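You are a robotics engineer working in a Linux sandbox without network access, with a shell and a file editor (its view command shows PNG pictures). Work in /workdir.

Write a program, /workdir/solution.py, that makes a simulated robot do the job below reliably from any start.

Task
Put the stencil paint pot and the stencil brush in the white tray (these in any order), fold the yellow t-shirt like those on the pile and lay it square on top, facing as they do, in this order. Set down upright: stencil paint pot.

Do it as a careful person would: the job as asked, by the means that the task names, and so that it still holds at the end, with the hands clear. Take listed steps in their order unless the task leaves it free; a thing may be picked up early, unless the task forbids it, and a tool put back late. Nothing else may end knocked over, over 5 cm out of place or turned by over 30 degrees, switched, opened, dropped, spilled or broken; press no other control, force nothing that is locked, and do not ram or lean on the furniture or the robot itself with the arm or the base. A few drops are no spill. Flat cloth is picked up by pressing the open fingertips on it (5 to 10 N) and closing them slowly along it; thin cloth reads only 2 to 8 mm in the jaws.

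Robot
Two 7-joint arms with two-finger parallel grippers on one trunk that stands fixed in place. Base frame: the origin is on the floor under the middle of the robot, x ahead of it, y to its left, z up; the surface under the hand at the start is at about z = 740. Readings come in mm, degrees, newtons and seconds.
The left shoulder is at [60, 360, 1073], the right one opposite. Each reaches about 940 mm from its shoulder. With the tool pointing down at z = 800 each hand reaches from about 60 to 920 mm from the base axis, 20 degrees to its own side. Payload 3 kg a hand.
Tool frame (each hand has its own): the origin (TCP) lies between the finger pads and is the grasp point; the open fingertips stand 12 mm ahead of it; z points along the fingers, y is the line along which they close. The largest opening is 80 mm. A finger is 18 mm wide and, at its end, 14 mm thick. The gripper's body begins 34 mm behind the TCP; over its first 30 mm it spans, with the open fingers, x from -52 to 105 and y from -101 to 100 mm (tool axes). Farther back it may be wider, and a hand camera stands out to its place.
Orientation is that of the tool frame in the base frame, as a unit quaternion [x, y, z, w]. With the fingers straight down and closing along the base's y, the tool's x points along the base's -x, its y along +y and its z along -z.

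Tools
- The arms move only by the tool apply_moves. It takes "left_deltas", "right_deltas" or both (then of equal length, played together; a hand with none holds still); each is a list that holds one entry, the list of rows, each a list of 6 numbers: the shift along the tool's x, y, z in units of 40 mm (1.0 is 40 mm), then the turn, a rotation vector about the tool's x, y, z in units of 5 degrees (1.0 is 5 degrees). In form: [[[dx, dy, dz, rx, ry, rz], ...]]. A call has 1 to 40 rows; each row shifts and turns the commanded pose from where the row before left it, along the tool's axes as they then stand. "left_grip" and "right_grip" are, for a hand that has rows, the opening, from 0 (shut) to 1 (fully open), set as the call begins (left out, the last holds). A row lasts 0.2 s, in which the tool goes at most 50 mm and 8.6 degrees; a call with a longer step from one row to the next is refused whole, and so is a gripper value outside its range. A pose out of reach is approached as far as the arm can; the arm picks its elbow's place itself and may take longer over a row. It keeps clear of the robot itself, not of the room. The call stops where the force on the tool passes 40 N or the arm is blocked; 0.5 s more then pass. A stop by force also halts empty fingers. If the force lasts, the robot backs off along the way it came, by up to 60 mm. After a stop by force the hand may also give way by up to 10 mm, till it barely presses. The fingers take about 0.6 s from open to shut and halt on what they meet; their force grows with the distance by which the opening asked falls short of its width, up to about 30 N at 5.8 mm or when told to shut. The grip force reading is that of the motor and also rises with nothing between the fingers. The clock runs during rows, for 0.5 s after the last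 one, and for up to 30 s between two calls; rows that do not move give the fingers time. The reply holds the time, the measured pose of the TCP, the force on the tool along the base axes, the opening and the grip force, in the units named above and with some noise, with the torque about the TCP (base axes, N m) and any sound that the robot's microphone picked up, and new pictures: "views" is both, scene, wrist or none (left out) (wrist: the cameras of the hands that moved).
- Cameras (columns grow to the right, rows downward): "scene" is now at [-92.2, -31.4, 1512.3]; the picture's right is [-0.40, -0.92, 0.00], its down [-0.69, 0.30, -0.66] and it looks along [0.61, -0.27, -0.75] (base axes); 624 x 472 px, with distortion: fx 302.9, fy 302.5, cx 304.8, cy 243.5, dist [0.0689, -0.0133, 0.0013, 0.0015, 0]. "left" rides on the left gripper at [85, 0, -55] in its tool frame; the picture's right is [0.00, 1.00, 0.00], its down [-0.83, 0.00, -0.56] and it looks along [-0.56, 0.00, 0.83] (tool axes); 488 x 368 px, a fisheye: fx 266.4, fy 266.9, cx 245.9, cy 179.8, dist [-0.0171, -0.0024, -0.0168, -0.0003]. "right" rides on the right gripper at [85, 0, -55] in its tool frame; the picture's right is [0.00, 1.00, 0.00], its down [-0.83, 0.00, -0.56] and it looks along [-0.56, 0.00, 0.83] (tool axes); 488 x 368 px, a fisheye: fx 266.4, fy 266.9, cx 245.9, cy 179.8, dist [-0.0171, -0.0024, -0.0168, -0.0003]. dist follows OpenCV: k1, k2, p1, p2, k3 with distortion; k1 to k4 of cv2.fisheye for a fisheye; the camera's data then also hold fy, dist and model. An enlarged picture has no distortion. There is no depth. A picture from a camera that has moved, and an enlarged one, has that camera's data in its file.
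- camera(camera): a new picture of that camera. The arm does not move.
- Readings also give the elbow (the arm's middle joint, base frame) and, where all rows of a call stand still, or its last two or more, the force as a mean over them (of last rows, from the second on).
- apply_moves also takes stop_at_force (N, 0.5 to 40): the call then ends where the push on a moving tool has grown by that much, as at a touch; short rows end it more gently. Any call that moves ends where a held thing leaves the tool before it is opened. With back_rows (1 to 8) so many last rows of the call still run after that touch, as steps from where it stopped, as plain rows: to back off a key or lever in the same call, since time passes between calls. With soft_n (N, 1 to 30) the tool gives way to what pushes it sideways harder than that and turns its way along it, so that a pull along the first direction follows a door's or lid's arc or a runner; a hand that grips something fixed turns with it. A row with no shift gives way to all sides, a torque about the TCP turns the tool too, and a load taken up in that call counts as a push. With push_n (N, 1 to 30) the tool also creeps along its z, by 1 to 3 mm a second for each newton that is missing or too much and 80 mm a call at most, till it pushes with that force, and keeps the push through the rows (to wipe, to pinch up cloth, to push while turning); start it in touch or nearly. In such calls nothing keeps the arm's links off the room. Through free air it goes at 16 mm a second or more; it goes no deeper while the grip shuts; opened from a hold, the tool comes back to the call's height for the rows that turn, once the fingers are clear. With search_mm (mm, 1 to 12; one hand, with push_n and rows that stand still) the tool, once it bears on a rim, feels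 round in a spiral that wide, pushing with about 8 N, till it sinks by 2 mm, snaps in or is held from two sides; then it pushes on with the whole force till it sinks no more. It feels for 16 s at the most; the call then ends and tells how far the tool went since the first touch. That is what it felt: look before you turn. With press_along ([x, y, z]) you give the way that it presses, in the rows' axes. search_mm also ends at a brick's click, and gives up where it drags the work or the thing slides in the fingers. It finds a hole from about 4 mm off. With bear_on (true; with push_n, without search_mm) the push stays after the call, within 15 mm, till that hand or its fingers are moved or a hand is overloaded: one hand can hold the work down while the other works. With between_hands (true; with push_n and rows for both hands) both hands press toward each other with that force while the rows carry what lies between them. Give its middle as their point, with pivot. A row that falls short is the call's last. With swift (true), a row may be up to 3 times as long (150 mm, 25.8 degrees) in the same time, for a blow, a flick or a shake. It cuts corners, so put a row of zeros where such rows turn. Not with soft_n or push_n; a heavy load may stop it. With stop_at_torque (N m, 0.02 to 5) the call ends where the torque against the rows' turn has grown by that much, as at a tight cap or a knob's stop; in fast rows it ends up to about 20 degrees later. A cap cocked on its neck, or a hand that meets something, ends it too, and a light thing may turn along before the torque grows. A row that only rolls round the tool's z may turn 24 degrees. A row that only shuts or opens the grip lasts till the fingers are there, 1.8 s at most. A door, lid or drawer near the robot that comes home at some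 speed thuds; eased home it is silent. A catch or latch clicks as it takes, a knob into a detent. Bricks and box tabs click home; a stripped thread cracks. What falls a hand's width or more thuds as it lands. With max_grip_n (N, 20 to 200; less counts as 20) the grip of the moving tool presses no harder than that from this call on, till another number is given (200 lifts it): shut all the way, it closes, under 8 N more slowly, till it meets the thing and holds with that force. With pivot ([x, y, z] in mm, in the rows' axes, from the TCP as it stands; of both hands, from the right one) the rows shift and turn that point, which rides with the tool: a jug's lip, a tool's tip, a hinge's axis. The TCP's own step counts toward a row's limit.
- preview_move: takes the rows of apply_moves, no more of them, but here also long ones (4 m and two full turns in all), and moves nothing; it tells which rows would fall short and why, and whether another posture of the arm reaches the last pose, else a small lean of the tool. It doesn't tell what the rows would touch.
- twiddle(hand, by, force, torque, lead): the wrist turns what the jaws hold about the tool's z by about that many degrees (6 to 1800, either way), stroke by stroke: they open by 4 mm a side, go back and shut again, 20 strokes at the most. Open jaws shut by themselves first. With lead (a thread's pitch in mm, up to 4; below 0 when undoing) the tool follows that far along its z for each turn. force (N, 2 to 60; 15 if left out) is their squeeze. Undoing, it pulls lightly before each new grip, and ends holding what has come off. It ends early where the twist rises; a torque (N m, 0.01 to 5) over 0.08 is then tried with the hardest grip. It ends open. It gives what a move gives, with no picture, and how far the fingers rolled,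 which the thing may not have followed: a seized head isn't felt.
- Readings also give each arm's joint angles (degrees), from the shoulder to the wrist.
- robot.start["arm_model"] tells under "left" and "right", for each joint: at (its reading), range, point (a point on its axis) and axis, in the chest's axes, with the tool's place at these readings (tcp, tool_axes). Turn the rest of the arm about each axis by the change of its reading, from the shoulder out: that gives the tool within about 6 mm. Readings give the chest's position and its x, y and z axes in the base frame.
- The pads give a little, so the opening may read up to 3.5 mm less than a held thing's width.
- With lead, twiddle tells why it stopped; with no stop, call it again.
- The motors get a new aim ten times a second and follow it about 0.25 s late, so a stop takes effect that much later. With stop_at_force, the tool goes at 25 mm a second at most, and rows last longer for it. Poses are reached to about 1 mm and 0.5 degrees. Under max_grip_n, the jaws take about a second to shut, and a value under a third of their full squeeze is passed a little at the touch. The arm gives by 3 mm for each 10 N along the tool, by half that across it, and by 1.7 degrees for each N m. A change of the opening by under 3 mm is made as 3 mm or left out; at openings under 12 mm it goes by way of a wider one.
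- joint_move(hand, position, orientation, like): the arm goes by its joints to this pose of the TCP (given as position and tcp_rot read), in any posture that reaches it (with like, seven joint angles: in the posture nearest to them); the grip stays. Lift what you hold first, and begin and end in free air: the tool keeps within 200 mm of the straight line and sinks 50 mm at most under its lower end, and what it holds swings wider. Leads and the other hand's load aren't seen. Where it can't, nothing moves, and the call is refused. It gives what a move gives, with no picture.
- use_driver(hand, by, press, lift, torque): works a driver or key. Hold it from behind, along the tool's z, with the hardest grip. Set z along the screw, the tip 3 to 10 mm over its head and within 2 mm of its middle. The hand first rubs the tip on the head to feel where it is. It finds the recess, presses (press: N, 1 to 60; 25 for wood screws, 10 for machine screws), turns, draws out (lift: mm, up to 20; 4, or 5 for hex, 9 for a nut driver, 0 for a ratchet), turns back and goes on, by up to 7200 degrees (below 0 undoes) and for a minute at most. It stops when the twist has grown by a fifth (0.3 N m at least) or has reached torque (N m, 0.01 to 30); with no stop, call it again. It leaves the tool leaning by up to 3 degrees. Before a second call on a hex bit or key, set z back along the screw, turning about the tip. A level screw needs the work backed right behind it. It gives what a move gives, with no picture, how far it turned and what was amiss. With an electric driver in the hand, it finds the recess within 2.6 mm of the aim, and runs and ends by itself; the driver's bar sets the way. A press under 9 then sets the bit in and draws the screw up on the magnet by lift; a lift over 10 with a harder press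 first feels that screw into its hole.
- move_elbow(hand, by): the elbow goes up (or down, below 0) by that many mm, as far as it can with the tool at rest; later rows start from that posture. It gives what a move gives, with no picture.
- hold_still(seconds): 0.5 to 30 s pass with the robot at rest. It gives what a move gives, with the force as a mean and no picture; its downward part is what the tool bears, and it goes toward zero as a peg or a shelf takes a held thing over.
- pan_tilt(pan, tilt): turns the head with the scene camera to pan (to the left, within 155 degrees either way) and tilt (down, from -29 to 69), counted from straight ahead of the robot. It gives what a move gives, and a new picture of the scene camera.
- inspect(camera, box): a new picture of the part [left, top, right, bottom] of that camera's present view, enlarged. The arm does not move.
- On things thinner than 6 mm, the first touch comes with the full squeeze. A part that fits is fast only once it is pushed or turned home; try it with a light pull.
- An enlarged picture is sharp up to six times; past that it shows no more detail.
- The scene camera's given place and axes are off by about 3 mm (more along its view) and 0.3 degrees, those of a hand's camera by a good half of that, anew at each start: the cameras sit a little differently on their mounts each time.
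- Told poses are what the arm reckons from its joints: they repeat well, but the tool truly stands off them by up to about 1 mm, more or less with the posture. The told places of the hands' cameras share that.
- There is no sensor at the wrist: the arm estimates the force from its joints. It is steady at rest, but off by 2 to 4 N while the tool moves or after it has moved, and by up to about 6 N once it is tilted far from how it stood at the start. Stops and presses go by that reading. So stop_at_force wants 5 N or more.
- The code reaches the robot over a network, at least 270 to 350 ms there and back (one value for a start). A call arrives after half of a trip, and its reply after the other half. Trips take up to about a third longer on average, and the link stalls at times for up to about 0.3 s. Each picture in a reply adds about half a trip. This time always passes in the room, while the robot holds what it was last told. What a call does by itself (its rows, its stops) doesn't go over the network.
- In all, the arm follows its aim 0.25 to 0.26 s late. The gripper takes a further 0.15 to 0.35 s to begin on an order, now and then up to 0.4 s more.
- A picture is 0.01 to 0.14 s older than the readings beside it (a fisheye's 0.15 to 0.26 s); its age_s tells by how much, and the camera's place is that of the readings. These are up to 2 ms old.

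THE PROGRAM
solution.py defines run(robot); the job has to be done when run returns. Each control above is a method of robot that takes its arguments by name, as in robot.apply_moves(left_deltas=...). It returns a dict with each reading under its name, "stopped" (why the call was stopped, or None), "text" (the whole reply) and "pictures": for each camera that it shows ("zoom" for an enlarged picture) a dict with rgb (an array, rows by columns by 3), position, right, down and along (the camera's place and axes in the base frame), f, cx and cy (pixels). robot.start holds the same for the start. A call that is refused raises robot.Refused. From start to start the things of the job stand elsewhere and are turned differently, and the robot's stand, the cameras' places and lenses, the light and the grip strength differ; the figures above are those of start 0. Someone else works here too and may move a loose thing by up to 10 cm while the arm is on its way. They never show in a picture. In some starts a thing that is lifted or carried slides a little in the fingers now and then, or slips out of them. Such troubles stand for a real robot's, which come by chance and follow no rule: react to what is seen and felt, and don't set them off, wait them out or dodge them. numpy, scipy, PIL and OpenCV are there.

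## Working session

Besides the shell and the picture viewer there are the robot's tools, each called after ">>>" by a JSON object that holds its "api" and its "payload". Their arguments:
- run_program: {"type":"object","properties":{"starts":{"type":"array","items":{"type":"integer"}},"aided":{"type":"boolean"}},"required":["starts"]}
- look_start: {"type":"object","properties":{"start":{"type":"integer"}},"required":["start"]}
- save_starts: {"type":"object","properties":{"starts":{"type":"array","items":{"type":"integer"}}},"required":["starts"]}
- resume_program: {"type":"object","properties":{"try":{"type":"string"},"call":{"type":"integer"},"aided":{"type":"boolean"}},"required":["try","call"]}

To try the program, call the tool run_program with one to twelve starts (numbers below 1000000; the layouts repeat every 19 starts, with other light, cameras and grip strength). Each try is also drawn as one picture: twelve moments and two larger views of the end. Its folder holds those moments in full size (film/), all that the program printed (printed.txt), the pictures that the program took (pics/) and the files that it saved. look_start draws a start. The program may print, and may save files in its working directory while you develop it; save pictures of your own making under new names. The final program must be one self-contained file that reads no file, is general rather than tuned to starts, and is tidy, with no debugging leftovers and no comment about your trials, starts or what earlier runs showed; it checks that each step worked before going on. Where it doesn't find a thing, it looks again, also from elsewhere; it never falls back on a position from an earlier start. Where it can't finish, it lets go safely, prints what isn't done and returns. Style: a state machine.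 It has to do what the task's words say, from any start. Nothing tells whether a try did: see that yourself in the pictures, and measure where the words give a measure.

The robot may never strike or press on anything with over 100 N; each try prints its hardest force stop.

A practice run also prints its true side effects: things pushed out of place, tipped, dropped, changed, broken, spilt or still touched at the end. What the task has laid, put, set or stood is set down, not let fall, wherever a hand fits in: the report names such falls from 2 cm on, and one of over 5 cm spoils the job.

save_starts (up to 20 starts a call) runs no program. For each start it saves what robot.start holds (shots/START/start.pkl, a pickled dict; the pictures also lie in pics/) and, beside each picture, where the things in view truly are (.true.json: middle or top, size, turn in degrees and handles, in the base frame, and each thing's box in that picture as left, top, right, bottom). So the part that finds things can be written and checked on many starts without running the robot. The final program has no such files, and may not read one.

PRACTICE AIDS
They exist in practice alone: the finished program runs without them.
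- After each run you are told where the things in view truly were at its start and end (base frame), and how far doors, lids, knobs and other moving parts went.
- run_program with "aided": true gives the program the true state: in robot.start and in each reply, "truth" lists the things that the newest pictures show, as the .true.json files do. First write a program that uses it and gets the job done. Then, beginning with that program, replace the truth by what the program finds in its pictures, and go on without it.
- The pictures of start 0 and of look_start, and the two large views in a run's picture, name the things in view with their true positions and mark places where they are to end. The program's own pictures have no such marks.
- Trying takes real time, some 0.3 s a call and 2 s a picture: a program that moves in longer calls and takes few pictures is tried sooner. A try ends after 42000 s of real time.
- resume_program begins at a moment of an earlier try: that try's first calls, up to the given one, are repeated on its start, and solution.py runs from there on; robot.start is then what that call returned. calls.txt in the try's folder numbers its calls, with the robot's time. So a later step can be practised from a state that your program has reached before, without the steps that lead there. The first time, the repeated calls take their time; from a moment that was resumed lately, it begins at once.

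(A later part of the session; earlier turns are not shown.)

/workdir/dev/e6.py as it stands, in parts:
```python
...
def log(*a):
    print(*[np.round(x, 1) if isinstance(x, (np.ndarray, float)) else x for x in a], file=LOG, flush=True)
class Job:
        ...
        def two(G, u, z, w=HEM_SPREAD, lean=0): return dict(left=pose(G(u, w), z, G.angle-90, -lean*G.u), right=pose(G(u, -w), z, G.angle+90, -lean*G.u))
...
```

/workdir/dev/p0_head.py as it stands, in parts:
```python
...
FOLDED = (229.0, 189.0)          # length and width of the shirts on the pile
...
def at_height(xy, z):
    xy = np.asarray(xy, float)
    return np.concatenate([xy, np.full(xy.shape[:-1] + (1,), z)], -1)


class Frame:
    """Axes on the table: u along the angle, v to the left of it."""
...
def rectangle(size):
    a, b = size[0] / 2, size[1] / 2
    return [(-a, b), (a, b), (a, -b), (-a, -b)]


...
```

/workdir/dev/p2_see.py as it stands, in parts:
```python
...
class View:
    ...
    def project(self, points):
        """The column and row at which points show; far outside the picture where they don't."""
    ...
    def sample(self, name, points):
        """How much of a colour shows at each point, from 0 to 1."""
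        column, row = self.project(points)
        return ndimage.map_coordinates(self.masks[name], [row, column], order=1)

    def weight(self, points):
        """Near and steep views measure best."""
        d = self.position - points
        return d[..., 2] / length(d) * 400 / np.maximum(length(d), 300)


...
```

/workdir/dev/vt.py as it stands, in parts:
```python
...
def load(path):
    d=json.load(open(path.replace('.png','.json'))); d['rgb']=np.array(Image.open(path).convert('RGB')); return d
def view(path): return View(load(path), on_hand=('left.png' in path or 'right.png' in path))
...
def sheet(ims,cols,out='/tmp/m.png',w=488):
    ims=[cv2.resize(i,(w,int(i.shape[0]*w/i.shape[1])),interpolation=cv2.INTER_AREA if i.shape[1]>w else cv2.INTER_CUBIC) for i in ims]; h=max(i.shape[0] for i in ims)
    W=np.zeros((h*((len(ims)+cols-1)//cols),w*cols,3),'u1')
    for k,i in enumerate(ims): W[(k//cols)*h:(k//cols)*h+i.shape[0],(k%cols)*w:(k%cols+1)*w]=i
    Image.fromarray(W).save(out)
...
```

>>> {"api": "run_program", "payload": {"starts": [19,20,21,22,24,25,26,27,29,30,35,37], "aided": true}}

```text
start 19: the program ran to its end; ended at 5 s after 2 calls; force stops 0; side effects: none; picture: runs/011_start19/film.png
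truly, at the start (base frame, mm): stencil paint pot middle [577.0, 28.0, 766.0], turned 112.0 degrees; white tray inside top [755.0, 34.0, 744.0], turned -117.0 degrees; stencil brush middle [429.0, -153.0, 782.0], turned -145.0 degrees; yellow t-shirt middle [660.0, -396.0, 742.0], its own corners (two of the hem, then the upper outer ends) [[423.0, -236.0, 742.0], [433.0, -569.0, 742.0], [781.0, -645.0, 743.0], [767.0, -140.0, 743.0]], the middle of its top edge [862.0, -390.0, 742.0], 100% lying open; white tray middle [755.0, 34.0, 760.0], turned -117.0 degrees
truly, at the end (base frame, mm): stencil paint pot middle [577.0, 28.0, 766.0], turned 112.0 degrees; white tray inside top [755.0, 34.0, 744.0], turned -117.0 degrees; stencil brush middle [429.0, -153.0, 782.0], turned -145.0 degrees; yellow t-shirt middle [660.0, -396.0, 742.0], its own corners (two of the hem, then the upper outer ends) [[423.0, -236.0, 742.0], [433.0, -569.0, 742.0], [781.0, -645.0, 743.0], [767.0, -140.0, 743.0]], the middle of its top edge [862.0, -390.0, 742.0], 100% lying open; white tray middle [755.0, 34.0, 760.0], turned -117.0 degrees
ERROR KeyError('folded yellow t-shirt1')

start 20: the program ran to its end; ended at 155 s after 53 calls; force stops 0; side effects: none; picture: runs/011_start20/film.png
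truly, at the start (base frame, mm): stencil paint pot middle [467.0, 75.0, 766.0], turned 13.0 degrees; white tray inside top [764.0, 139.0, 744.0], turned -107.0 degrees; stencil brush middle [599.0, 117.0, 782.0], turned 178.0 degrees; yellow t-shirt middle [671.0, -241.0, 742.0], its own corners (two of the hem, then the upper outer ends) [[408.0, -131.0, 742.0], [484.0, -456.0, 742.0], [840.0, -460.0, 743.0], [725.0, 31.0, 743.0]], the middle of its top edge [868.0, -194.0, 742.0], 100% lying open; white tray middle [764.0, 139.0, 760.0], turned -107.0 degrees; folded yellow t-shirt middle [540.0, -590.0, 771.0], turned -115.0 degrees
truly, at the end (base frame, mm): stencil paint pot middle [756.0, 108.0, 770.0], turned 14.0 degrees; white tray inside top [764.0, 139.0, 744.0], turned -107.0 degrees; stencil brush middle [775.0, 175.0, 786.0], turned 178.0 degrees; yellow t-shirt middle [557.0, -598.0, 801.0], its own corners (two of the hem, then the upper outer ends) [[626.0, -581.0, 783.0], [578.0, -635.0, 783.0], [598.0, -605.0, 792.0], [613.0, -658.0, 793.0]], the middle of its top edge [634.0, -624.0, 783.0], 26% lying open; folded yellow t-shirt middle [540.0, -590.0, 771.0], turned -115.0 degrees; folded yellow t-shirt middle [549.0, -585.0, 750.0], turned -118.0 degrees

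start 21: the program ran to its end; ended at 161 s after 53 calls; force stops 0; side effects: none; picture: runs/011_start21/film.png
truly, at the start (base frame, mm): stencil paint pot middle [426.0, 58.0, 766.0], turned -70.0 degrees; white tray inside top [802.0, 237.0, 744.0], turned -57.0 degrees; stencil brush middle [573.0, 248.0, 782.0], turned -64.0 degrees; yellow t-shirt middle [731.0, -197.0, 742.0], its own corners (two of the hem, then the upper outer ends) [[465.0, -95.0, 742.0], [550.0, -417.0, 742.0], [906.0, -412.0, 743.0], [777.0, 76.0, 743.0]], the middle of its top edge [927.0, -145.0, 742.0], 100% lying open
truly, at the end (base frame, mm): stencil paint pot middle [820.0, 208.0, 770.0], turned -70.0 degrees; white tray inside top [802.0, 237.0, 744.0], turned -57.0 degrees; stencil brush middle [782.0, 269.0, 786.0], turned -63.0 degrees; yellow t-shirt middle [605.0, -675.0, 802.0], its own corners (two of the hem, then the upper outer ends) [[696.0, -635.0, 790.0], [637.0, -732.0, 783.0], [649.0, -642.0, 785.0], [648.0, -748.0, 803.0]], the middle of its top edge [686.0, -699.0, 783.0], 26% lying open; folded yellow t-shirt middle [610.0, -667.0, 771.0], turned -104.0 degrees; folded yellow t-shirt middle [620.0, -667.0, 750.0], turned -107.0 degrees

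start 22: the program ran to its end; ended at 4 s after 2 calls; force stops 0; side effects: none; picture: runs/011_start22/film.png
truly, at the start (base frame, mm): stencil paint pot middle [471.0, 50.0, 766.0], turned -8.0 degrees; white tray inside top [819.0, 114.0, 744.0], turned -71.0 degrees; stencil brush middle [609.0, 90.0, 782.0], turned -15.0 degrees; yellow t-shirt middle [678.0, -316.0, 742.0], its own corners (two of the hem, then the upper outer ends) [[430.0, -176.0, 742.0], [466.0, -507.0, 742.0], [820.0, -555.0, 743.0], [764.0, -53.0, 743.0]], the middle of its top edge [880.0, -294.0, 742.0], 100% lying open; white tray middle [819.0, 114.0, 760.0], turned -71.0 degrees
truly, at the end (base frame, mm): stencil paint pot middle [471.0, 50.0, 766.0], turned -8.0 degrees; white tray inside top [819.0, 114.0, 744.0], turned -71.0 degrees; stencil brush middle [609.0, 90.0, 782.0], turned -15.0 degrees; yellow t-shirt middle [678.0, -316.0, 742.0], its own corners (two of the hem, then the upper outer ends) [[430.0, -176.0, 742.0], [466.0, -507.0, 742.0], [820.0, -555.0, 743.0], [764.0, -53.0, 743.0]], the middle of its top edge [880.0, -294.0, 742.0], 100% lying open
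ERROR KeyError('folded yellow t-shirt1')

start 24: the program ran to its end; ended at 154 s after 53 calls; force stops 0; side effects: none; picture: runs/011_start24/film.png
truly, at the start (base frame, mm): stencil paint pot middle [559.0, 21.0, 766.0], turned 111.0 degrees; white tray inside top [725.0, 159.0, 744.0], turned -73.0 degrees; stencil brush middle [583.0, 368.0, 782.0], turned -22.0 degrees; yellow t-shirt middle [788.0, -217.0, 742.0], its own corners (two of the hem, then the upper outer ends) [[534.0, -88.0, 742.0], [585.0, -417.0, 742.0], [940.0, -449.0, 743.0], [862.0, 49.0, 743.0]], the middle of its top edge [989.0, -186.0, 742.0], 100% lying open; white tray middle [725.0, 159.0, 760.0], turned -73.0 degrees; folded yellow t-shirt middle [624.0, -537.0, 771.0], turned -100.0 degrees; folded yellow t-shirt middle [634.0, -540.0, 750.0], turned -103.0 degrees
truly, at the end (base frame, mm): stencil paint pot middle [736.0, 126.0, 770.0], turned 110.0 degrees; white tray inside top [725.0, 159.0, 744.0], turned -73.0 degrees; stencil brush middle [715.0, 196.0, 786.0], turned -22.0 degrees; yellow t-shirt middle [623.0, -535.0, 799.0], its own corners (two of the hem, then the upper outer ends) [[694.0, -498.0, 790.0], [659.0, -625.0, 785.0], [669.0, -512.0, 792.0], [669.0, -600.0, 815.0]], the middle of its top edge [726.0, -561.0, 783.0], 27% lying open; folded yellow t-shirt middle [624.0, -537.0, 771.0], turned -100.0 degrees; folded yellow t-shirt middle [634.0, -540.0, 750.0], turned -103.0 degrees; white tray middle [725.0, 159.0, 760.0], turned -73.0 degrees

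start 25: the program ran to its end; ended at 4 s after 2 calls; force stops 0; side effects: none; picture: runs/011_start25/film.png
truly, at the start (base frame, mm): stencil paint pot middle [473.0, 173.0, 766.0], turned -66.0 degrees; white tray inside top [731.0, 85.0, 744.0], turned -172.0 degrees; stencil brush middle [592.0, 1.0, 782.0], turned 94.0 degrees; yellow t-shirt middle [687.0, -309.0, 742.0], its own corners (two of the hem, then the upper outer ends) [[444.0, -161.0, 742.0], [469.0, -493.0, 742.0], [821.0, -552.0, 743.0], [783.0, -49.0, 743.0]], the middle of its top edge [890.0, -294.0, 742.0], 100% lying open; white tray middle [731.0, 85.0, 760.0], turned -172.0 degrees
truly, at the end (base frame, mm): stencil paint pot middle [473.0, 173.0, 766.0], turned -66.0 degrees; white tray inside top [731.0, 85.0, 744.0], turned -172.0 degrees; stencil brush middle [592.0, 1.0, 782.0], turned 94.0 degrees; yellow t-shirt middle [687.0, -309.0, 742.0], its own corners (two of the hem, then the upper outer ends) [[444.0, -161.0, 742.0], [469.0, -493.0, 742.0], [821.0, -552.0, 743.0], [783.0, -49.0, 743.0]], the middle of its top edge [890.0, -294.0, 742.0], 100% lying open; white tray middle [731.0, 85.0, 760.0], turned -172.0 degrees
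ERROR KeyError('folded yellow t-shirt1')

start 26: the program ran to its end; ended at 147 s after 48 calls; force stops 0; side effects: none; picture: runs/011_start26/film.png
truly, at the start (base frame, mm): stencil paint pot middle [657.0, 348.0, 766.0], turned 115.0 degrees; white tray inside top [799.0, 147.0, 744.0], turned 121.0 degrees; stencil brush middle [608.0, 134.0, 782.0], turned 122.0 degrees; yellow t-shirt middle [626.0, -244.0, 742.0], its own corners (two of the hem, then the upper outer ends) [[379.0, -102.0, 742.0], [413.0, -434.0, 742.0], [766.0, -483.0, 743.0], [714.0, 19.0, 743.0]], the middle of its top edge [828.0, -223.0, 742.0], 100% lying open; white tray middle [799.0, 147.0, 760.0], turned 121.0 degrees
truly, at the end (base frame, mm): stencil paint pot middle [817.0, 119.0, 770.0], turned 115.0 degrees; white tray inside top [799.0, 147.0, 744.0], turned 121.0 degrees; stencil brush middle [779.0, 179.0, 786.0], turned 122.0 degrees; yellow t-shirt middle [540.0, -649.0, 802.0], its own corners (two of the hem, then the upper outer ends) [[570.0, -599.0, 783.0], [561.0, -634.0, 783.0], [583.0, -625.0, 808.0], [613.0, -694.0, 790.0]], the middle of its top edge [636.0, -624.0, 779.0], 24% lying open; folded yellow t-shirt middle [524.0, -647.0, 771.0], turned -83.0 degrees; folded yellow t-shirt middle [536.0, -638.0, 750.0], turned -86.0 degrees

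start 27: the program ran to its end; ended at 151 s after 53 calls; force stops 0; side effects: none; picture: runs/011_start27/film.png
truly, at the start (base frame, mm): stencil paint pot middle [432.0, -70.0, 766.0], turned -68.0 degrees; white tray inside top [739.0, 61.0, 744.0], turned -83.0 degrees; stencil brush middle [530.0, 246.0, 782.0], turned 38.0 degrees; yellow t-shirt middle [743.0, -323.0, 742.0], its own corners (two of the hem, then the upper outer ends) [[504.0, -168.0, 742.0], [520.0, -501.0, 742.0], [870.0, -570.0, 743.0], [846.0, -66.0, 743.0]], the middle of its top edge [946.0, -314.0, 742.0], 100% lying open; white tray middle [739.0, 61.0, 760.0], turned -83.0 degrees
truly, at the end (base frame, mm): stencil paint pot middle [744.0, 27.0, 770.0], turned -68.0 degrees; white tray inside top [739.0, 61.0, 744.0], turned -83.0 degrees; stencil brush middle [734.0, 99.0, 786.0], turned 38.0 degrees; yellow t-shirt middle [619.0, -689.0, 801.0], its own corners (two of the hem, then the upper outer ends) [[686.0, -678.0, 794.0], [665.0, -766.0, 783.0], [648.0, -649.0, 802.0], [661.0, -751.0, 821.0]], the middle of its top edge [705.0, -700.0, 783.0], 24% lying open; folded yellow t-shirt middle [616.0, -688.0, 771.0], turned -95.0 degrees; folded yellow t-shirt middle [626.0, -690.0, 750.0], turned -98.0 degrees

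start 29: the program ran to its end; ended at 141 s after 48 calls; force stops 0; side effects: none; picture: runs/011_start29/film.png
truly, at the start (base frame, mm): stencil paint pot middle [502.0, 141.0, 766.0], turned -115.0 degrees; white tray inside top [725.0, 143.0, 744.0], turned -78.0 degrees; stencil brush middle [563.0, 131.0, 782.0], turned 163.0 degrees; yellow t-shirt middle [666.0, -267.0, 742.0], its own corners (two of the hem, then the upper outer ends) [[406.0, -150.0, 742.0], [473.0, -476.0, 742.0], [829.0, -491.0, 743.0], [726.0, 3.0, 743.0]], the middle of its top edge [865.0, -226.0, 742.0], 100% lying open; white tray middle [725.0, 143.0, 760.0], turned -78.0 degrees
truly, at the end (base frame, mm): stencil paint pot middle [733.0, 109.0, 770.0], turned -115.0 degrees; white tray inside top [725.0, 143.0, 744.0], turned -78.0 degrees; stencil brush middle [717.0, 181.0, 786.0], turned 163.0 degrees; yellow t-shirt middle [571.0, -637.0, 803.0], its own corners (two of the hem, then the upper outer ends) [[566.0, -578.0, 783.0], [589.0, -643.0, 785.0], [595.0, -621.0, 808.0], [659.0, -636.0, 787.0]], the middle of its top edge [649.0, -574.0, 778.0], 24% lying open; folded yellow t-shirt middle [554.0, -647.0, 771.0], turned -58.0 degrees; folded yellow t-shirt middle [560.0, -642.0, 750.0], turned -60.0 degrees; white tray middle [725.0, 143.0, 760.0], turned -78.0 degrees

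start 30: the program ran to its end; ended at 155 s after 59 calls; force stops 0; side effects: none; picture: runs/011_start30/film.png
truly, at the start (base frame, mm): stencil paint pot middle [639.0, 10.0, 766.0], turned 168.0 degrees; white tray inside top [767.0, 199.0, 744.0], turned -112.0 degrees; stencil brush middle [508.0, 241.0, 782.0], turned 101.0 degrees; yellow t-shirt middle [696.0, -222.0, 742.0], its own corners (two of the hem, then the upper outer ends) [[440.0, -97.0, 742.0], [496.0, -425.0, 742.0], [852.0, -451.0, 743.0], [767.0, 46.0, 743.0]], the middle of its top edge [896.0, -187.0, 742.0], 100% lying open; white tray middle [767.0, 199.0, 760.0], turned -112.0 degrees
truly, at the end (base frame, mm): stencil paint pot middle [755.0, 167.0, 770.0], turned 168.0 degrees; white tray inside top [767.0, 199.0, 744.0], turned -112.0 degrees; stencil brush middle [781.0, 233.0, 786.0], turned 101.0 degrees; yellow t-shirt middle [600.0, -641.0, 801.0], its own corners (two of the hem, then the upper outer ends) [[688.0, -595.0, 799.0], [671.0, -649.0, 783.0], [604.0, -607.0, 797.0], [653.0, -689.0, 807.0]], the middle of its top edge [706.0, -640.0, 801.0], 23% lying open; folded yellow t-shirt middle [625.0, -636.0, 771.0], turned -76.0 degrees; folded yellow t-shirt middle [635.0, -624.0, 750.0], turned -79.0 degrees; white tray middle [767.0, 199.0, 760.0], turned -112.0 degrees

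start 35: the program ran to its end; ended at 148 s after 54 calls; force stops 0; side effects: none; picture: runs/011_start35/film.png
truly, at the start (base frame, mm): stencil paint pot middle [534.0, -41.0, 766.0], turned -77.0 degrees; white tray inside top [646.0, 127.0, 744.0], turned -155.0 degrees; stencil brush middle [706.0, -57.0, 782.0], turned -21.0 degrees; yellow t-shirt middle [753.0, -383.0, 742.0], its own corners (two of the hem, then the upper outer ends) [[507.0, -239.0, 742.0], [538.0, -567.0, 741.0], [891.0, -624.0, 743.0], [844.0, -122.0, 743.0]], the middle of its top edge [955.0, -365.0, 742.0], 100% lying open; white tray middle [646.0, 127.0, 760.0], turned -155.0 degrees
truly, at the end (base frame, mm): stencil paint pot middle [616.0, 113.0, 770.0], turned -76.0 degrees; white tray inside top [646.0, 127.0, 744.0], turned -155.0 degrees; stencil brush middle [681.0, 144.0, 786.0], turned -21.0 degrees; yellow t-shirt middle [671.0, -675.0, 806.0], its own corners (two of the hem, then the upper outer ends) [[648.0, -614.0, 792.0], [609.0, -681.0, 793.0], [738.0, -762.0, 771.0], [717.0, -665.0, 783.0]], the middle of its top edge [764.0, -698.0, 770.0], 25% lying open; folded yellow t-shirt middle [618.0, -662.0, 771.0], turned -105.0 degrees; folded yellow t-shirt middle [627.0, -661.0, 750.0], turned -107.0 degrees; white tray middle [646.0, 127.0, 760.0], turned -155.0 degrees

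start 37: the program ran to its end; ended at 158 s after 59 calls; force stops 1, the hardest at 40 N; side effects: none; picture: runs/011_start37/film.png
truly, at the start (base frame, mm): stencil paint pot middle [571.0, 301.0, 766.0], turned -41.0 degrees; white tray inside top [774.0, 205.0, 744.0], turned -103.0 degrees; stencil brush middle [494.0, 78.0, 782.0], turned 169.0 degrees; yellow t-shirt middle [689.0, -230.0, 742.0], its own corners (two of the hem, then the upper outer ends) [[460.0, -61.0, 742.0], [456.0, -394.0, 742.0], [801.0, -483.0, 743.0], [807.0, 21.0, 743.0]], the middle of its top edge [892.0, -232.0, 742.0], 100% lying open; white tray middle [774.0, 205.0, 760.0], turned -103.0 degrees
truly, at the end (base frame, mm): stencil paint pot middle [766.0, 172.0, 770.0], turned -41.0 degrees; white tray inside top [774.0, 205.0, 744.0], turned -103.0 degrees; stencil brush middle [782.0, 242.0, 786.0], turned 169.0 degrees; yellow t-shirt middle [599.0, -522.0, 803.0], its own corners (two of the hem, then the upper outer ends) [[624.0, -487.0, 783.0], [648.0, -563.0, 792.0], [645.0, -498.0, 796.0], [678.0, -562.0, 795.0]], the middle of its top edge [685.0, -504.0, 783.0], 24% lying open; folded yellow t-shirt middle [583.0, -522.0, 771.0], turned -91.0 degrees; folded yellow t-shirt middle [593.0, -520.0, 750.0], turned -93.0 degrees; white tray middle [774.0, 205.0, 760.0], turned -103.0 degrees
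```

```bash
cd /workdir
for s in 20 21 24 26 27 29 30 35 37; do echo "== $s"; grep -E "^FIT [ABp]|^drag|variant|NOTE" runs/011_start$s/log.txt | cut -c1-130 | tr '\n' ';' | sed 's/FIT //g; s/variant //g; s/  */ /g'; echo; grep -E "^pinched" runs/011_start$s/log.txt | grep -o "gap [0-9.]*" | tr '\n' ' '; grep "^done" runs/011_start$s/log.txt | cut -c1-30; done; ls runs/011_start24/pics | grep png | tr '\n' ' '
```

```text
== 20
A [376.9 40.7] -55.2 [88.2 93.3] agree 0.97;B 45 60;B [405.7 59.6] -57.0 [ 2.100e+02 1.922e+02 -1.000e-01] agree 0.97;drag [-124.4 -2.6] -0.2;hem 395;package [ 517.1 -111.9] -57.0 [227.5 208.6] agree 0.88;carry 8 50;
gap 4.4 gap 3.6 gap 2.4 gap 2.8 gap 3.6 gap 3.2 gap 24.6 gap 4.0 done t 152.6 wall 3619 None | 
== 21
A [378.6 35.9] -55.5 [90.4 88.2] agree 0.96;B 35 20;B [390.3 46.5] -55.8 [180.6 176.5 5.7] agree 0.97;drag [-128.1 9.5] -1.9;hem 395;package [ 502.6 -125.8] -56.8 [227.1 178.9] agree 0.97;carry 26 45;
gap 3.6 gap 3.9 gap 2.5 gap 2.5 gap 3.1 gap 3.4 gap 25.2 gap 8.1 done t 157.8 wall 3766 None | 
== 24
A [375. 36.5] -55.5 [91.9 83.8] agree 0.94;B 45 30;B [390.8 52.5] -55.6 [183.8 177.5 4.9] agree 0.94;drag [-125.7 0.9] -1.4;hem 395;package [ 500.2 -122.5] -54.4 [224.2 181.3] agree 0.93;carry 14 64;
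gap 3.2 gap 4.2 gap 2.8 gap 2.5 gap 3.2 gap 3.5 gap 25.0 gap 4.2 done t 150.9 wall 3795 None | 
== 26
A [375.3 34.9] -56.8 [92.2 75.2] agree 0.92;B 45 60;B [399. 52.] -55.7 [193.9 188.6 -1.9] agree 0.93;drag [-131.4 -2. ] -0.9;hem 410;package [ 509.6 -124.2] -56.2 [218.8 192.3] agree 0.95;carry 14 64;
gap 3.6 gap 7.6 gap 2.8 gap 2.6 gap 4.0 gap 3.2 gap 25.0 gap 4.0 done t 144.0 wall 3668 None | 
== 27
A [394.9 57.9] -61.4 [93.9 78.9] agree 0.94;B 35 20;B [408.5 69.7] -61.0 [184.8 178.8 -0.9] agree 0.97;drag [-124.1 4.6] -1.4;hem 410;package [ 508.1 -121.1] -61.1 [218. 189.1] agree 1.00;carry 8 50;
gap 3.2 gap 4.0 gap 2.3 gap 2.2 gap 3.1 gap 3.2 gap 24.8 gap 3.4 done t 147.9 wall 3770 None | 
== 29
A [375.7 35.8] -55.1 [91.7 84.1] agree 0.94;B 35 50;B [391.3 49.8] -53.7 [197.4 205.5 -15.4] agree 0.97;drag [-127.5 -8.7] 2.0;hem 395;package [ 513.9 -115.5] -51.1 [222.5 208.2] agree 0.96;carry 8 50;
gap 6.2 gap 4.6 gap 2.2 gap 1.6 gap 4.3 gap 3.0 gap 25.4 gap 2.7 done t 138.2 wall 3491 None | 
== 30
A [366.4 27. ] -54.8 [83.5 79.7] agree 0.96;B 45 30;B [387.4 47.1] -55.5 [186.1 172.4 -1.3] agree 0.97;drag [-127.5 9.8] -1.6;hem 410;package [ 503.9 -126.3] -55.8 [216.5 189.3] agree 0.97;carry 26 45;
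gap 3.8 gap 4.3 gap 3.0 gap 2.4 gap 3.2 gap 3.0 gap 25.1 gap 5.7 done t 151.7 wall 4049 None | 
== 35
 NOTE left hand out of reach, approached as far as the arm can: row 6 (row 6: the arm would meet the other arm; short by 12.0 mm;A [355.6 31.9] -50.1 [85.9 83.4] agree 0.94;B 35 50;B [369.1 46. ] -49.7 [187. 182.6 -3. ] agree 0.66;drag [-120.5 13.4] -2.5;hem 410;package [ 502.7 -125.8] -52.3 [221. 173.3] agree 0.74;carry 14 64;
gap 3.2 gap 4.0 gap 2.2 gap 0.0 gap 3.6 gap 2.4 gap 24.4 gap 2.0 done t 145.4 wall 3506 None | 
== 37
A [376.7 36.9] -55.8 [92.8 84.3] agree 0.95;B 35 35;B [391.9 50.4] -55.2 [196.6 197.9 -6.9] agree 0.94;drag [-122.8 -7.8] -0.9;hem 395;package [ 497.7 -130. ] -55.1 [223.9 198.5] agree 0.91;carry 8 50;
gap 3.6 gap 3.6 gap 2.0 gap 1.8 gap 2.8 gap 3.0 gap 24.8 gap 3.6 done t 155.7 wall 3807 None | 
000_left.png 000_right.png 000_scene.png 001_scene.png 002_left.png 002_right.png 002_scene.png 003_left.png 009_left.png 009_scene.png 010_left.png 016_left.png 016_scene.png 022_left.png 022_right.png 022_scene.png 023_left.png 023_right.png 029_scene.png 033_left.png 033_right.png 033_scene.png 038_left.png 038_right.png 038_scene.png 039_left.png 039_right.png 042_left.png 042_right.png 042_scene.png 047_left.png 047_right.png 047_scene.png 048_left.png 048_right.png 048_scene.png 052_left.png 052_right.png 052_scene.png 057_right.png 057_scene.png 058_right.png 058_scene.png 059_right.png 059_scene.png 060_right.png 060_scene.png 063_right.png 063_scene.png 064_right.png 
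```

```bash
cd /workdir/dev; cat > st.py <<'E'
from vt import *
import re
def ortho(paths,F,u0,u1,v0,v1,z,res=1.0):
    vs=[view(p) for p in paths]
    U,Vv=np.meshgrid(np.arange(u1,u0,-res),np.arange(v1,v0,-res),indexing='ij'); P=at_height(F(U,Vv),z)
    out=np.zeros(U.shape+(3,),'u1'); best=np.zeros(U.shape)
    for v in vs:
        a,b=v.project(P); w=v.weight(P)*(v.sample('seen',P)>0.5)
        im=cv2.remap(v.picture['rgb'],a.astype('f4'),b.astype('f4'),cv2.INTER_CUBIC); im=np.clip(im*(165/np.percentile(v.picture['rgb'][...,1],90)),0,255).astype('u1')
        out[w>best]=im[w>best]; best=np.maximum(best,w)
    return out
def fits(d):
    o={}
    for l in open(d+'/log.txt'):
        m=re.match(r'(?:FIT )?(\w+) \[ *(\S+) +(\S+?) *\] (\S+)',l)
        if m and (l.startswith('FIT') or l.startswith('pile')): o[m[1]]=Frame((float(m[2]),float(m[3])),float(m[4]))
    return o
def label(im,t): im=im.copy(); cv2.putText(im,t,(3,14),0,0.5,(255,255,255),1); return im
def outline(im,corners,u1,v1,res=1.0):
    cv2.polylines(im,[np.array([((v1-v)/res,(u1-u)/res) for u,v in corners]).round().astype('i4')],True,(255,0,255),1); return im
E
cat > t6.py <<'E'
from st import *
rows=[]
for s in sys.argv[2:]:
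    d=f'/workdir/runs/{sys.argv[1]}_start{s}'; f=fits(d); R=sorted(glob.glob(d+'/pics/*_right.png')); two=lambda p:[p,p.replace('right','left')]
    a=ortho(two(R[-13]),f['A'],-20,480,-120,270,744,1.6); b=ortho(two(R[-10]),f['B'],-20,480,-120,120,747,1.6)
    c=ortho([R[-7]],f['package'],-156,156,-130,130,754,1.0); e=outline(ortho([R[-2]],f['pile'],-156,156,-140,140,795,1.0),rectangle(FOLDED),156,140)
    h=min(x.shape[0] for x in (a,b,c,e)); rows.append(label(np.hstack([x[:h] for x in (a,b,c,e)]),s))
sheet(rows,2,w=rows[0].shape[1])
E
python3 t6.py 011 20 21 24 26 27 29 30 37
```

```text
(no output)
```

View /tmp/m.png

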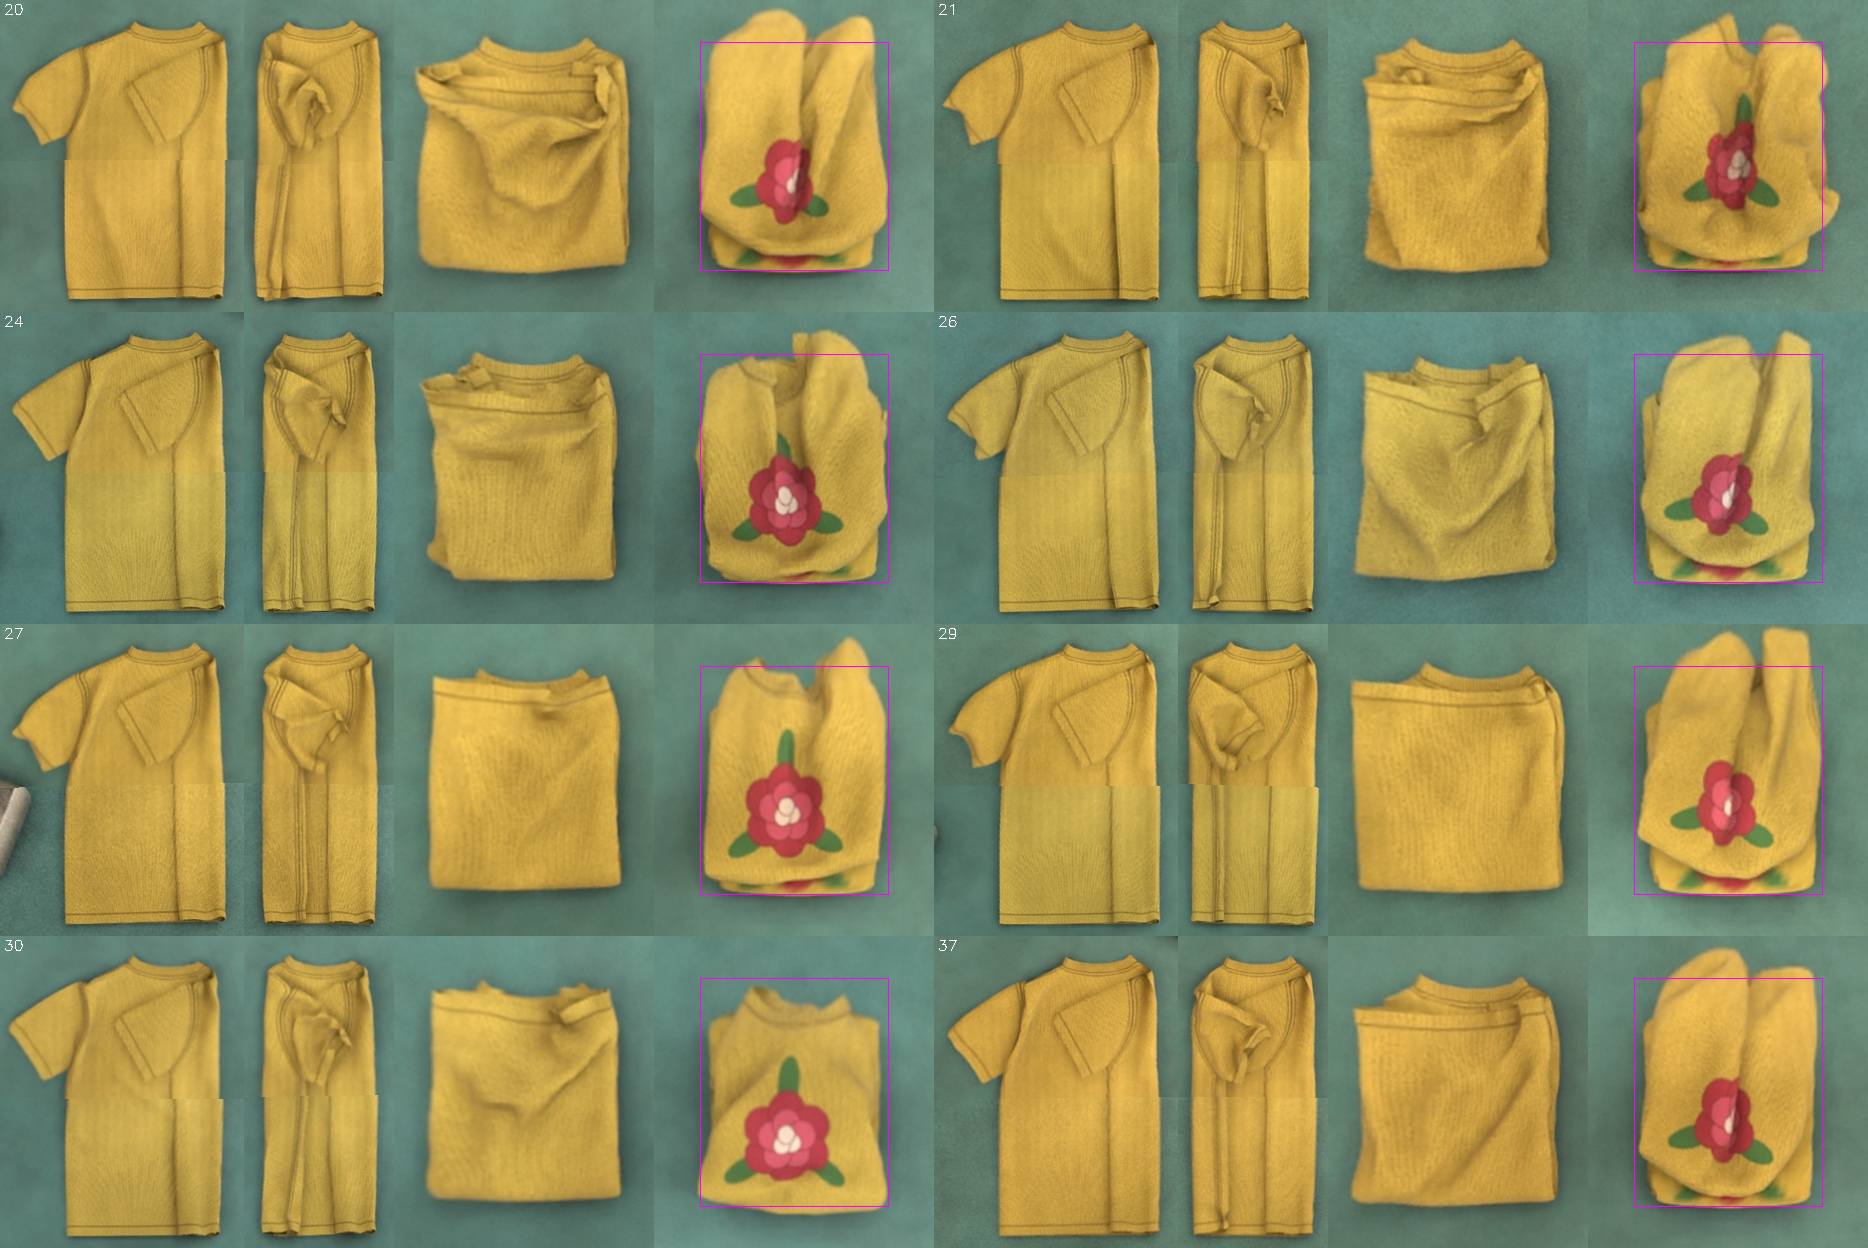

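```bash
cd /workdir/dev; cat > t7.py <<'E'
from st import *
ims=[]
for s in sys.argv[2:]:
    d=f'/workdir/runs/{sys.argv[1]}_start{s}'; S=sorted(glob.glob(d+'/pics/*_scene.png')); R=sorted(glob.glob(d+'/pics/*_right.png'))
    for k in (-5,-4,-3):
        v=view(S[k]); r=load(R[k-1]); tcp=np.array(r['position'])+np.array(r['along'])*93+np.array(r['down'])*40
        a,b=v.project(tcp-(0,0,100 if k<-3 else 50)); a,b=int(a),int(b); ims.append(label(cv2.resize(v.picture['rgb'][max(0,b-60):b+60,max(0,a-60):a+60],(300,300),interpolation=cv2.INTER_CUBIC),s))
    for k in (-6,-4,-3): ims.append(cv2.resize(load(R[k])['rgb'][:,60:428],(300,300)))
sheet(ims,6,w=300)
E
python3 t7.py 011 30 27 29 21
```

```text
(no output)
```

View /tmp/m.png

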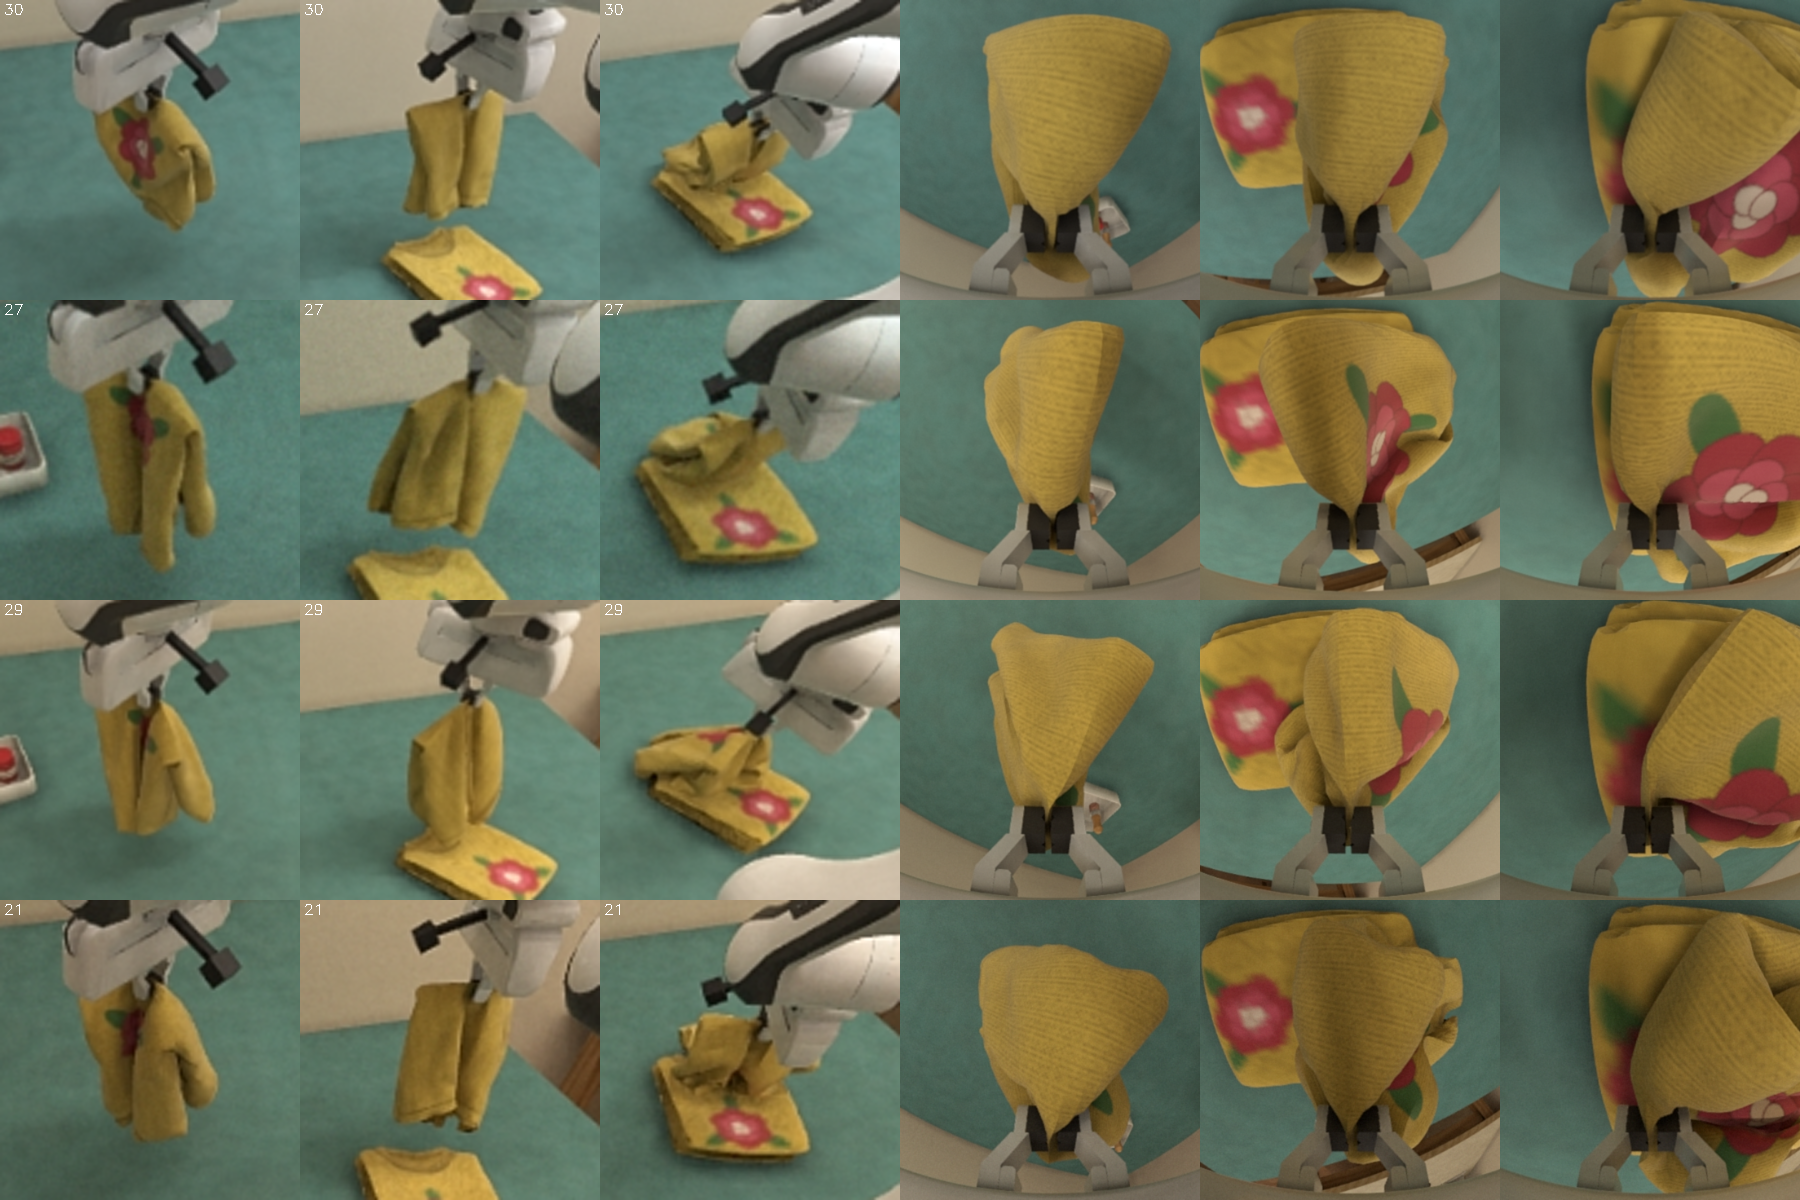

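```bash
cd /workdir
for s in 20 21 24 26 27 29 30 37; do echo -n "$s: "; grep -A1 -E "^(A done|B done|hem done|done)" runs/011_start$s/log.txt | grep -o "'top_z': [0-9.]*" | tr '\n' ' '; echo; done; grep -E "STOP|stopped|force" runs/011_start37/log.txt | cut -c1-250; grep -A1 -E "^(hem down|pressed|pinched)" runs/011_start30/log.txt | tail -8 | cut -c1-200; grep -B3 NOTE runs/011_start35/log.txt | cut -c1-250
```

```text
20: 'top_z': 761.0 'top_z': 777.0 'top_z': 792.0 'top_z': 834.0 
21: 'top_z': 765.0 'top_z': 772.0 'top_z': 788.0 'top_z': 850.0 
24: 'top_z': 767.0 'top_z': 776.0 'top_z': 788.0 'top_z': 832.0 
26: 'top_z': 764.0 'top_z': 768.0 'top_z': 789.0 'top_z': 833.0 
27: 'top_z': 765.0 'top_z': 774.0 'top_z': 778.0 'top_z': 835.0 
29: 'top_z': 764.0 'top_z': 779.0 'top_z': 782.0 'top_z': 837.0 
30: 'top_z': 770.0 'top_z': 769.0 'top_z': 787.0 'top_z': 836.0 
37: 'top_z': 767.0 'top_z': 774.0 'top_z': 780.0 'top_z': 837.0 
      shirt {'centre': [522.0, -146.0, 747.0], 'top_z': 769.0, 'own_corners': [[376.0, 31.0, 748.0], [435.0, 64.0, 755.0], [547.0, -241.0, 768.0], [646.0, -203.0, 746.0]], 'lies_open': 0.51, 'neck': [
pinched t 107.4 wall 2169 None | l [ 449.   76.  756. -146.    0.    0.] F7.8 gap 3.2 q56 [-33.2, 17.3] | r [341.   3. 757.  34.   0.   0.] F6.4 gap 3.0 q56 [-49.7, 19.5]
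      shirt {'centre': [508.0, -131.0, 747.0], 'top_z': 773.0, 'own_corners': [[369.0, 31.0, 773.0], [437.0, 64.0, 764.0], [529.0, -226.0, 768.0], [630.0, -192.0, 746.0]], 'lies_open': 0.5, 'neck': [6
--
pressed t 127.2 wall 2885 None | l [ 479.  329. 1050.  -45.    0.    0.] F-1.7 gap 25.1 q56 [22.0, 60.4] | r [459. -58. 763.  34.   0.  -0.] F0.9 gap 45.1 q56 [-46.6, 25.1]
      shirt {'centre': [500.0, -118.0, 751.0], 'top_z': 788.0, 'own_corners': [[530.0, -230.0, 746.0], [603.0, -181.0, 748.0], [476.0, -145.0, 758.0], [574.0, -101.0, 745.0]], 'lies_open': 0.26, 'neck
pinched t 130.0 wall 3087 None | l [ 479.  329. 1050.  -45.    0.    0.] F-1.7 gap 25.1 q56 [22.0, 60.4] | r [459. -59. 761.  35.   0.   0.] F7.0 gap 5.7 q56 [-47.1, 24.5]
      shirt {'centre': [495.0, -111.0, 752.0], 'top_z': 790.0, 'own_corners': [[526.0, -220.0, 746.0], [597.0, -171.0, 748.0], [470.0, -136.0, 758.0], [570.0, -94.0, 745.0]], 'lies_open': 0.25, 'neck'
pinched t 52.8 wall 583 None | l [ 442. -312.  755.    6.    0.   -0.] F6.6 gap 3.2 q56 [-13.9, 54.8] | r [ 825. -273.  755.  186.    0.    0.] F7.8 gap 4.0 q56 [-38.5, 59.4]
      shirt {'centre': [668.0, -374.0, 743.0], 'top_z': 763.0, 'own_corners': [[421.0, -268.0, 742.0], [470.0, -546.0, 743.0], [804.0, -605.0, 742.0], [768.0, -140.0, 742.0]], 'lies_open': 0.95, 'neck': [867.0, -345.0, 742.0]}
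hanging t 55.6 wall 716 None | l [ 445. -340.  883.   -1.    1.   -2.] F-1.1 gap 3.2 q56 [-13.4, 65.2] | r [ 830. -358.  899.  178.    0.   -0.] F1.1 gap 4.0 q56 [-32.9, 68.4]
   NOTE left hand out of reach, approached as far as the arm can: row 6 (row 6: the arm would meet the other arm; short by 12.0 mm and 1.0 degrees)
```

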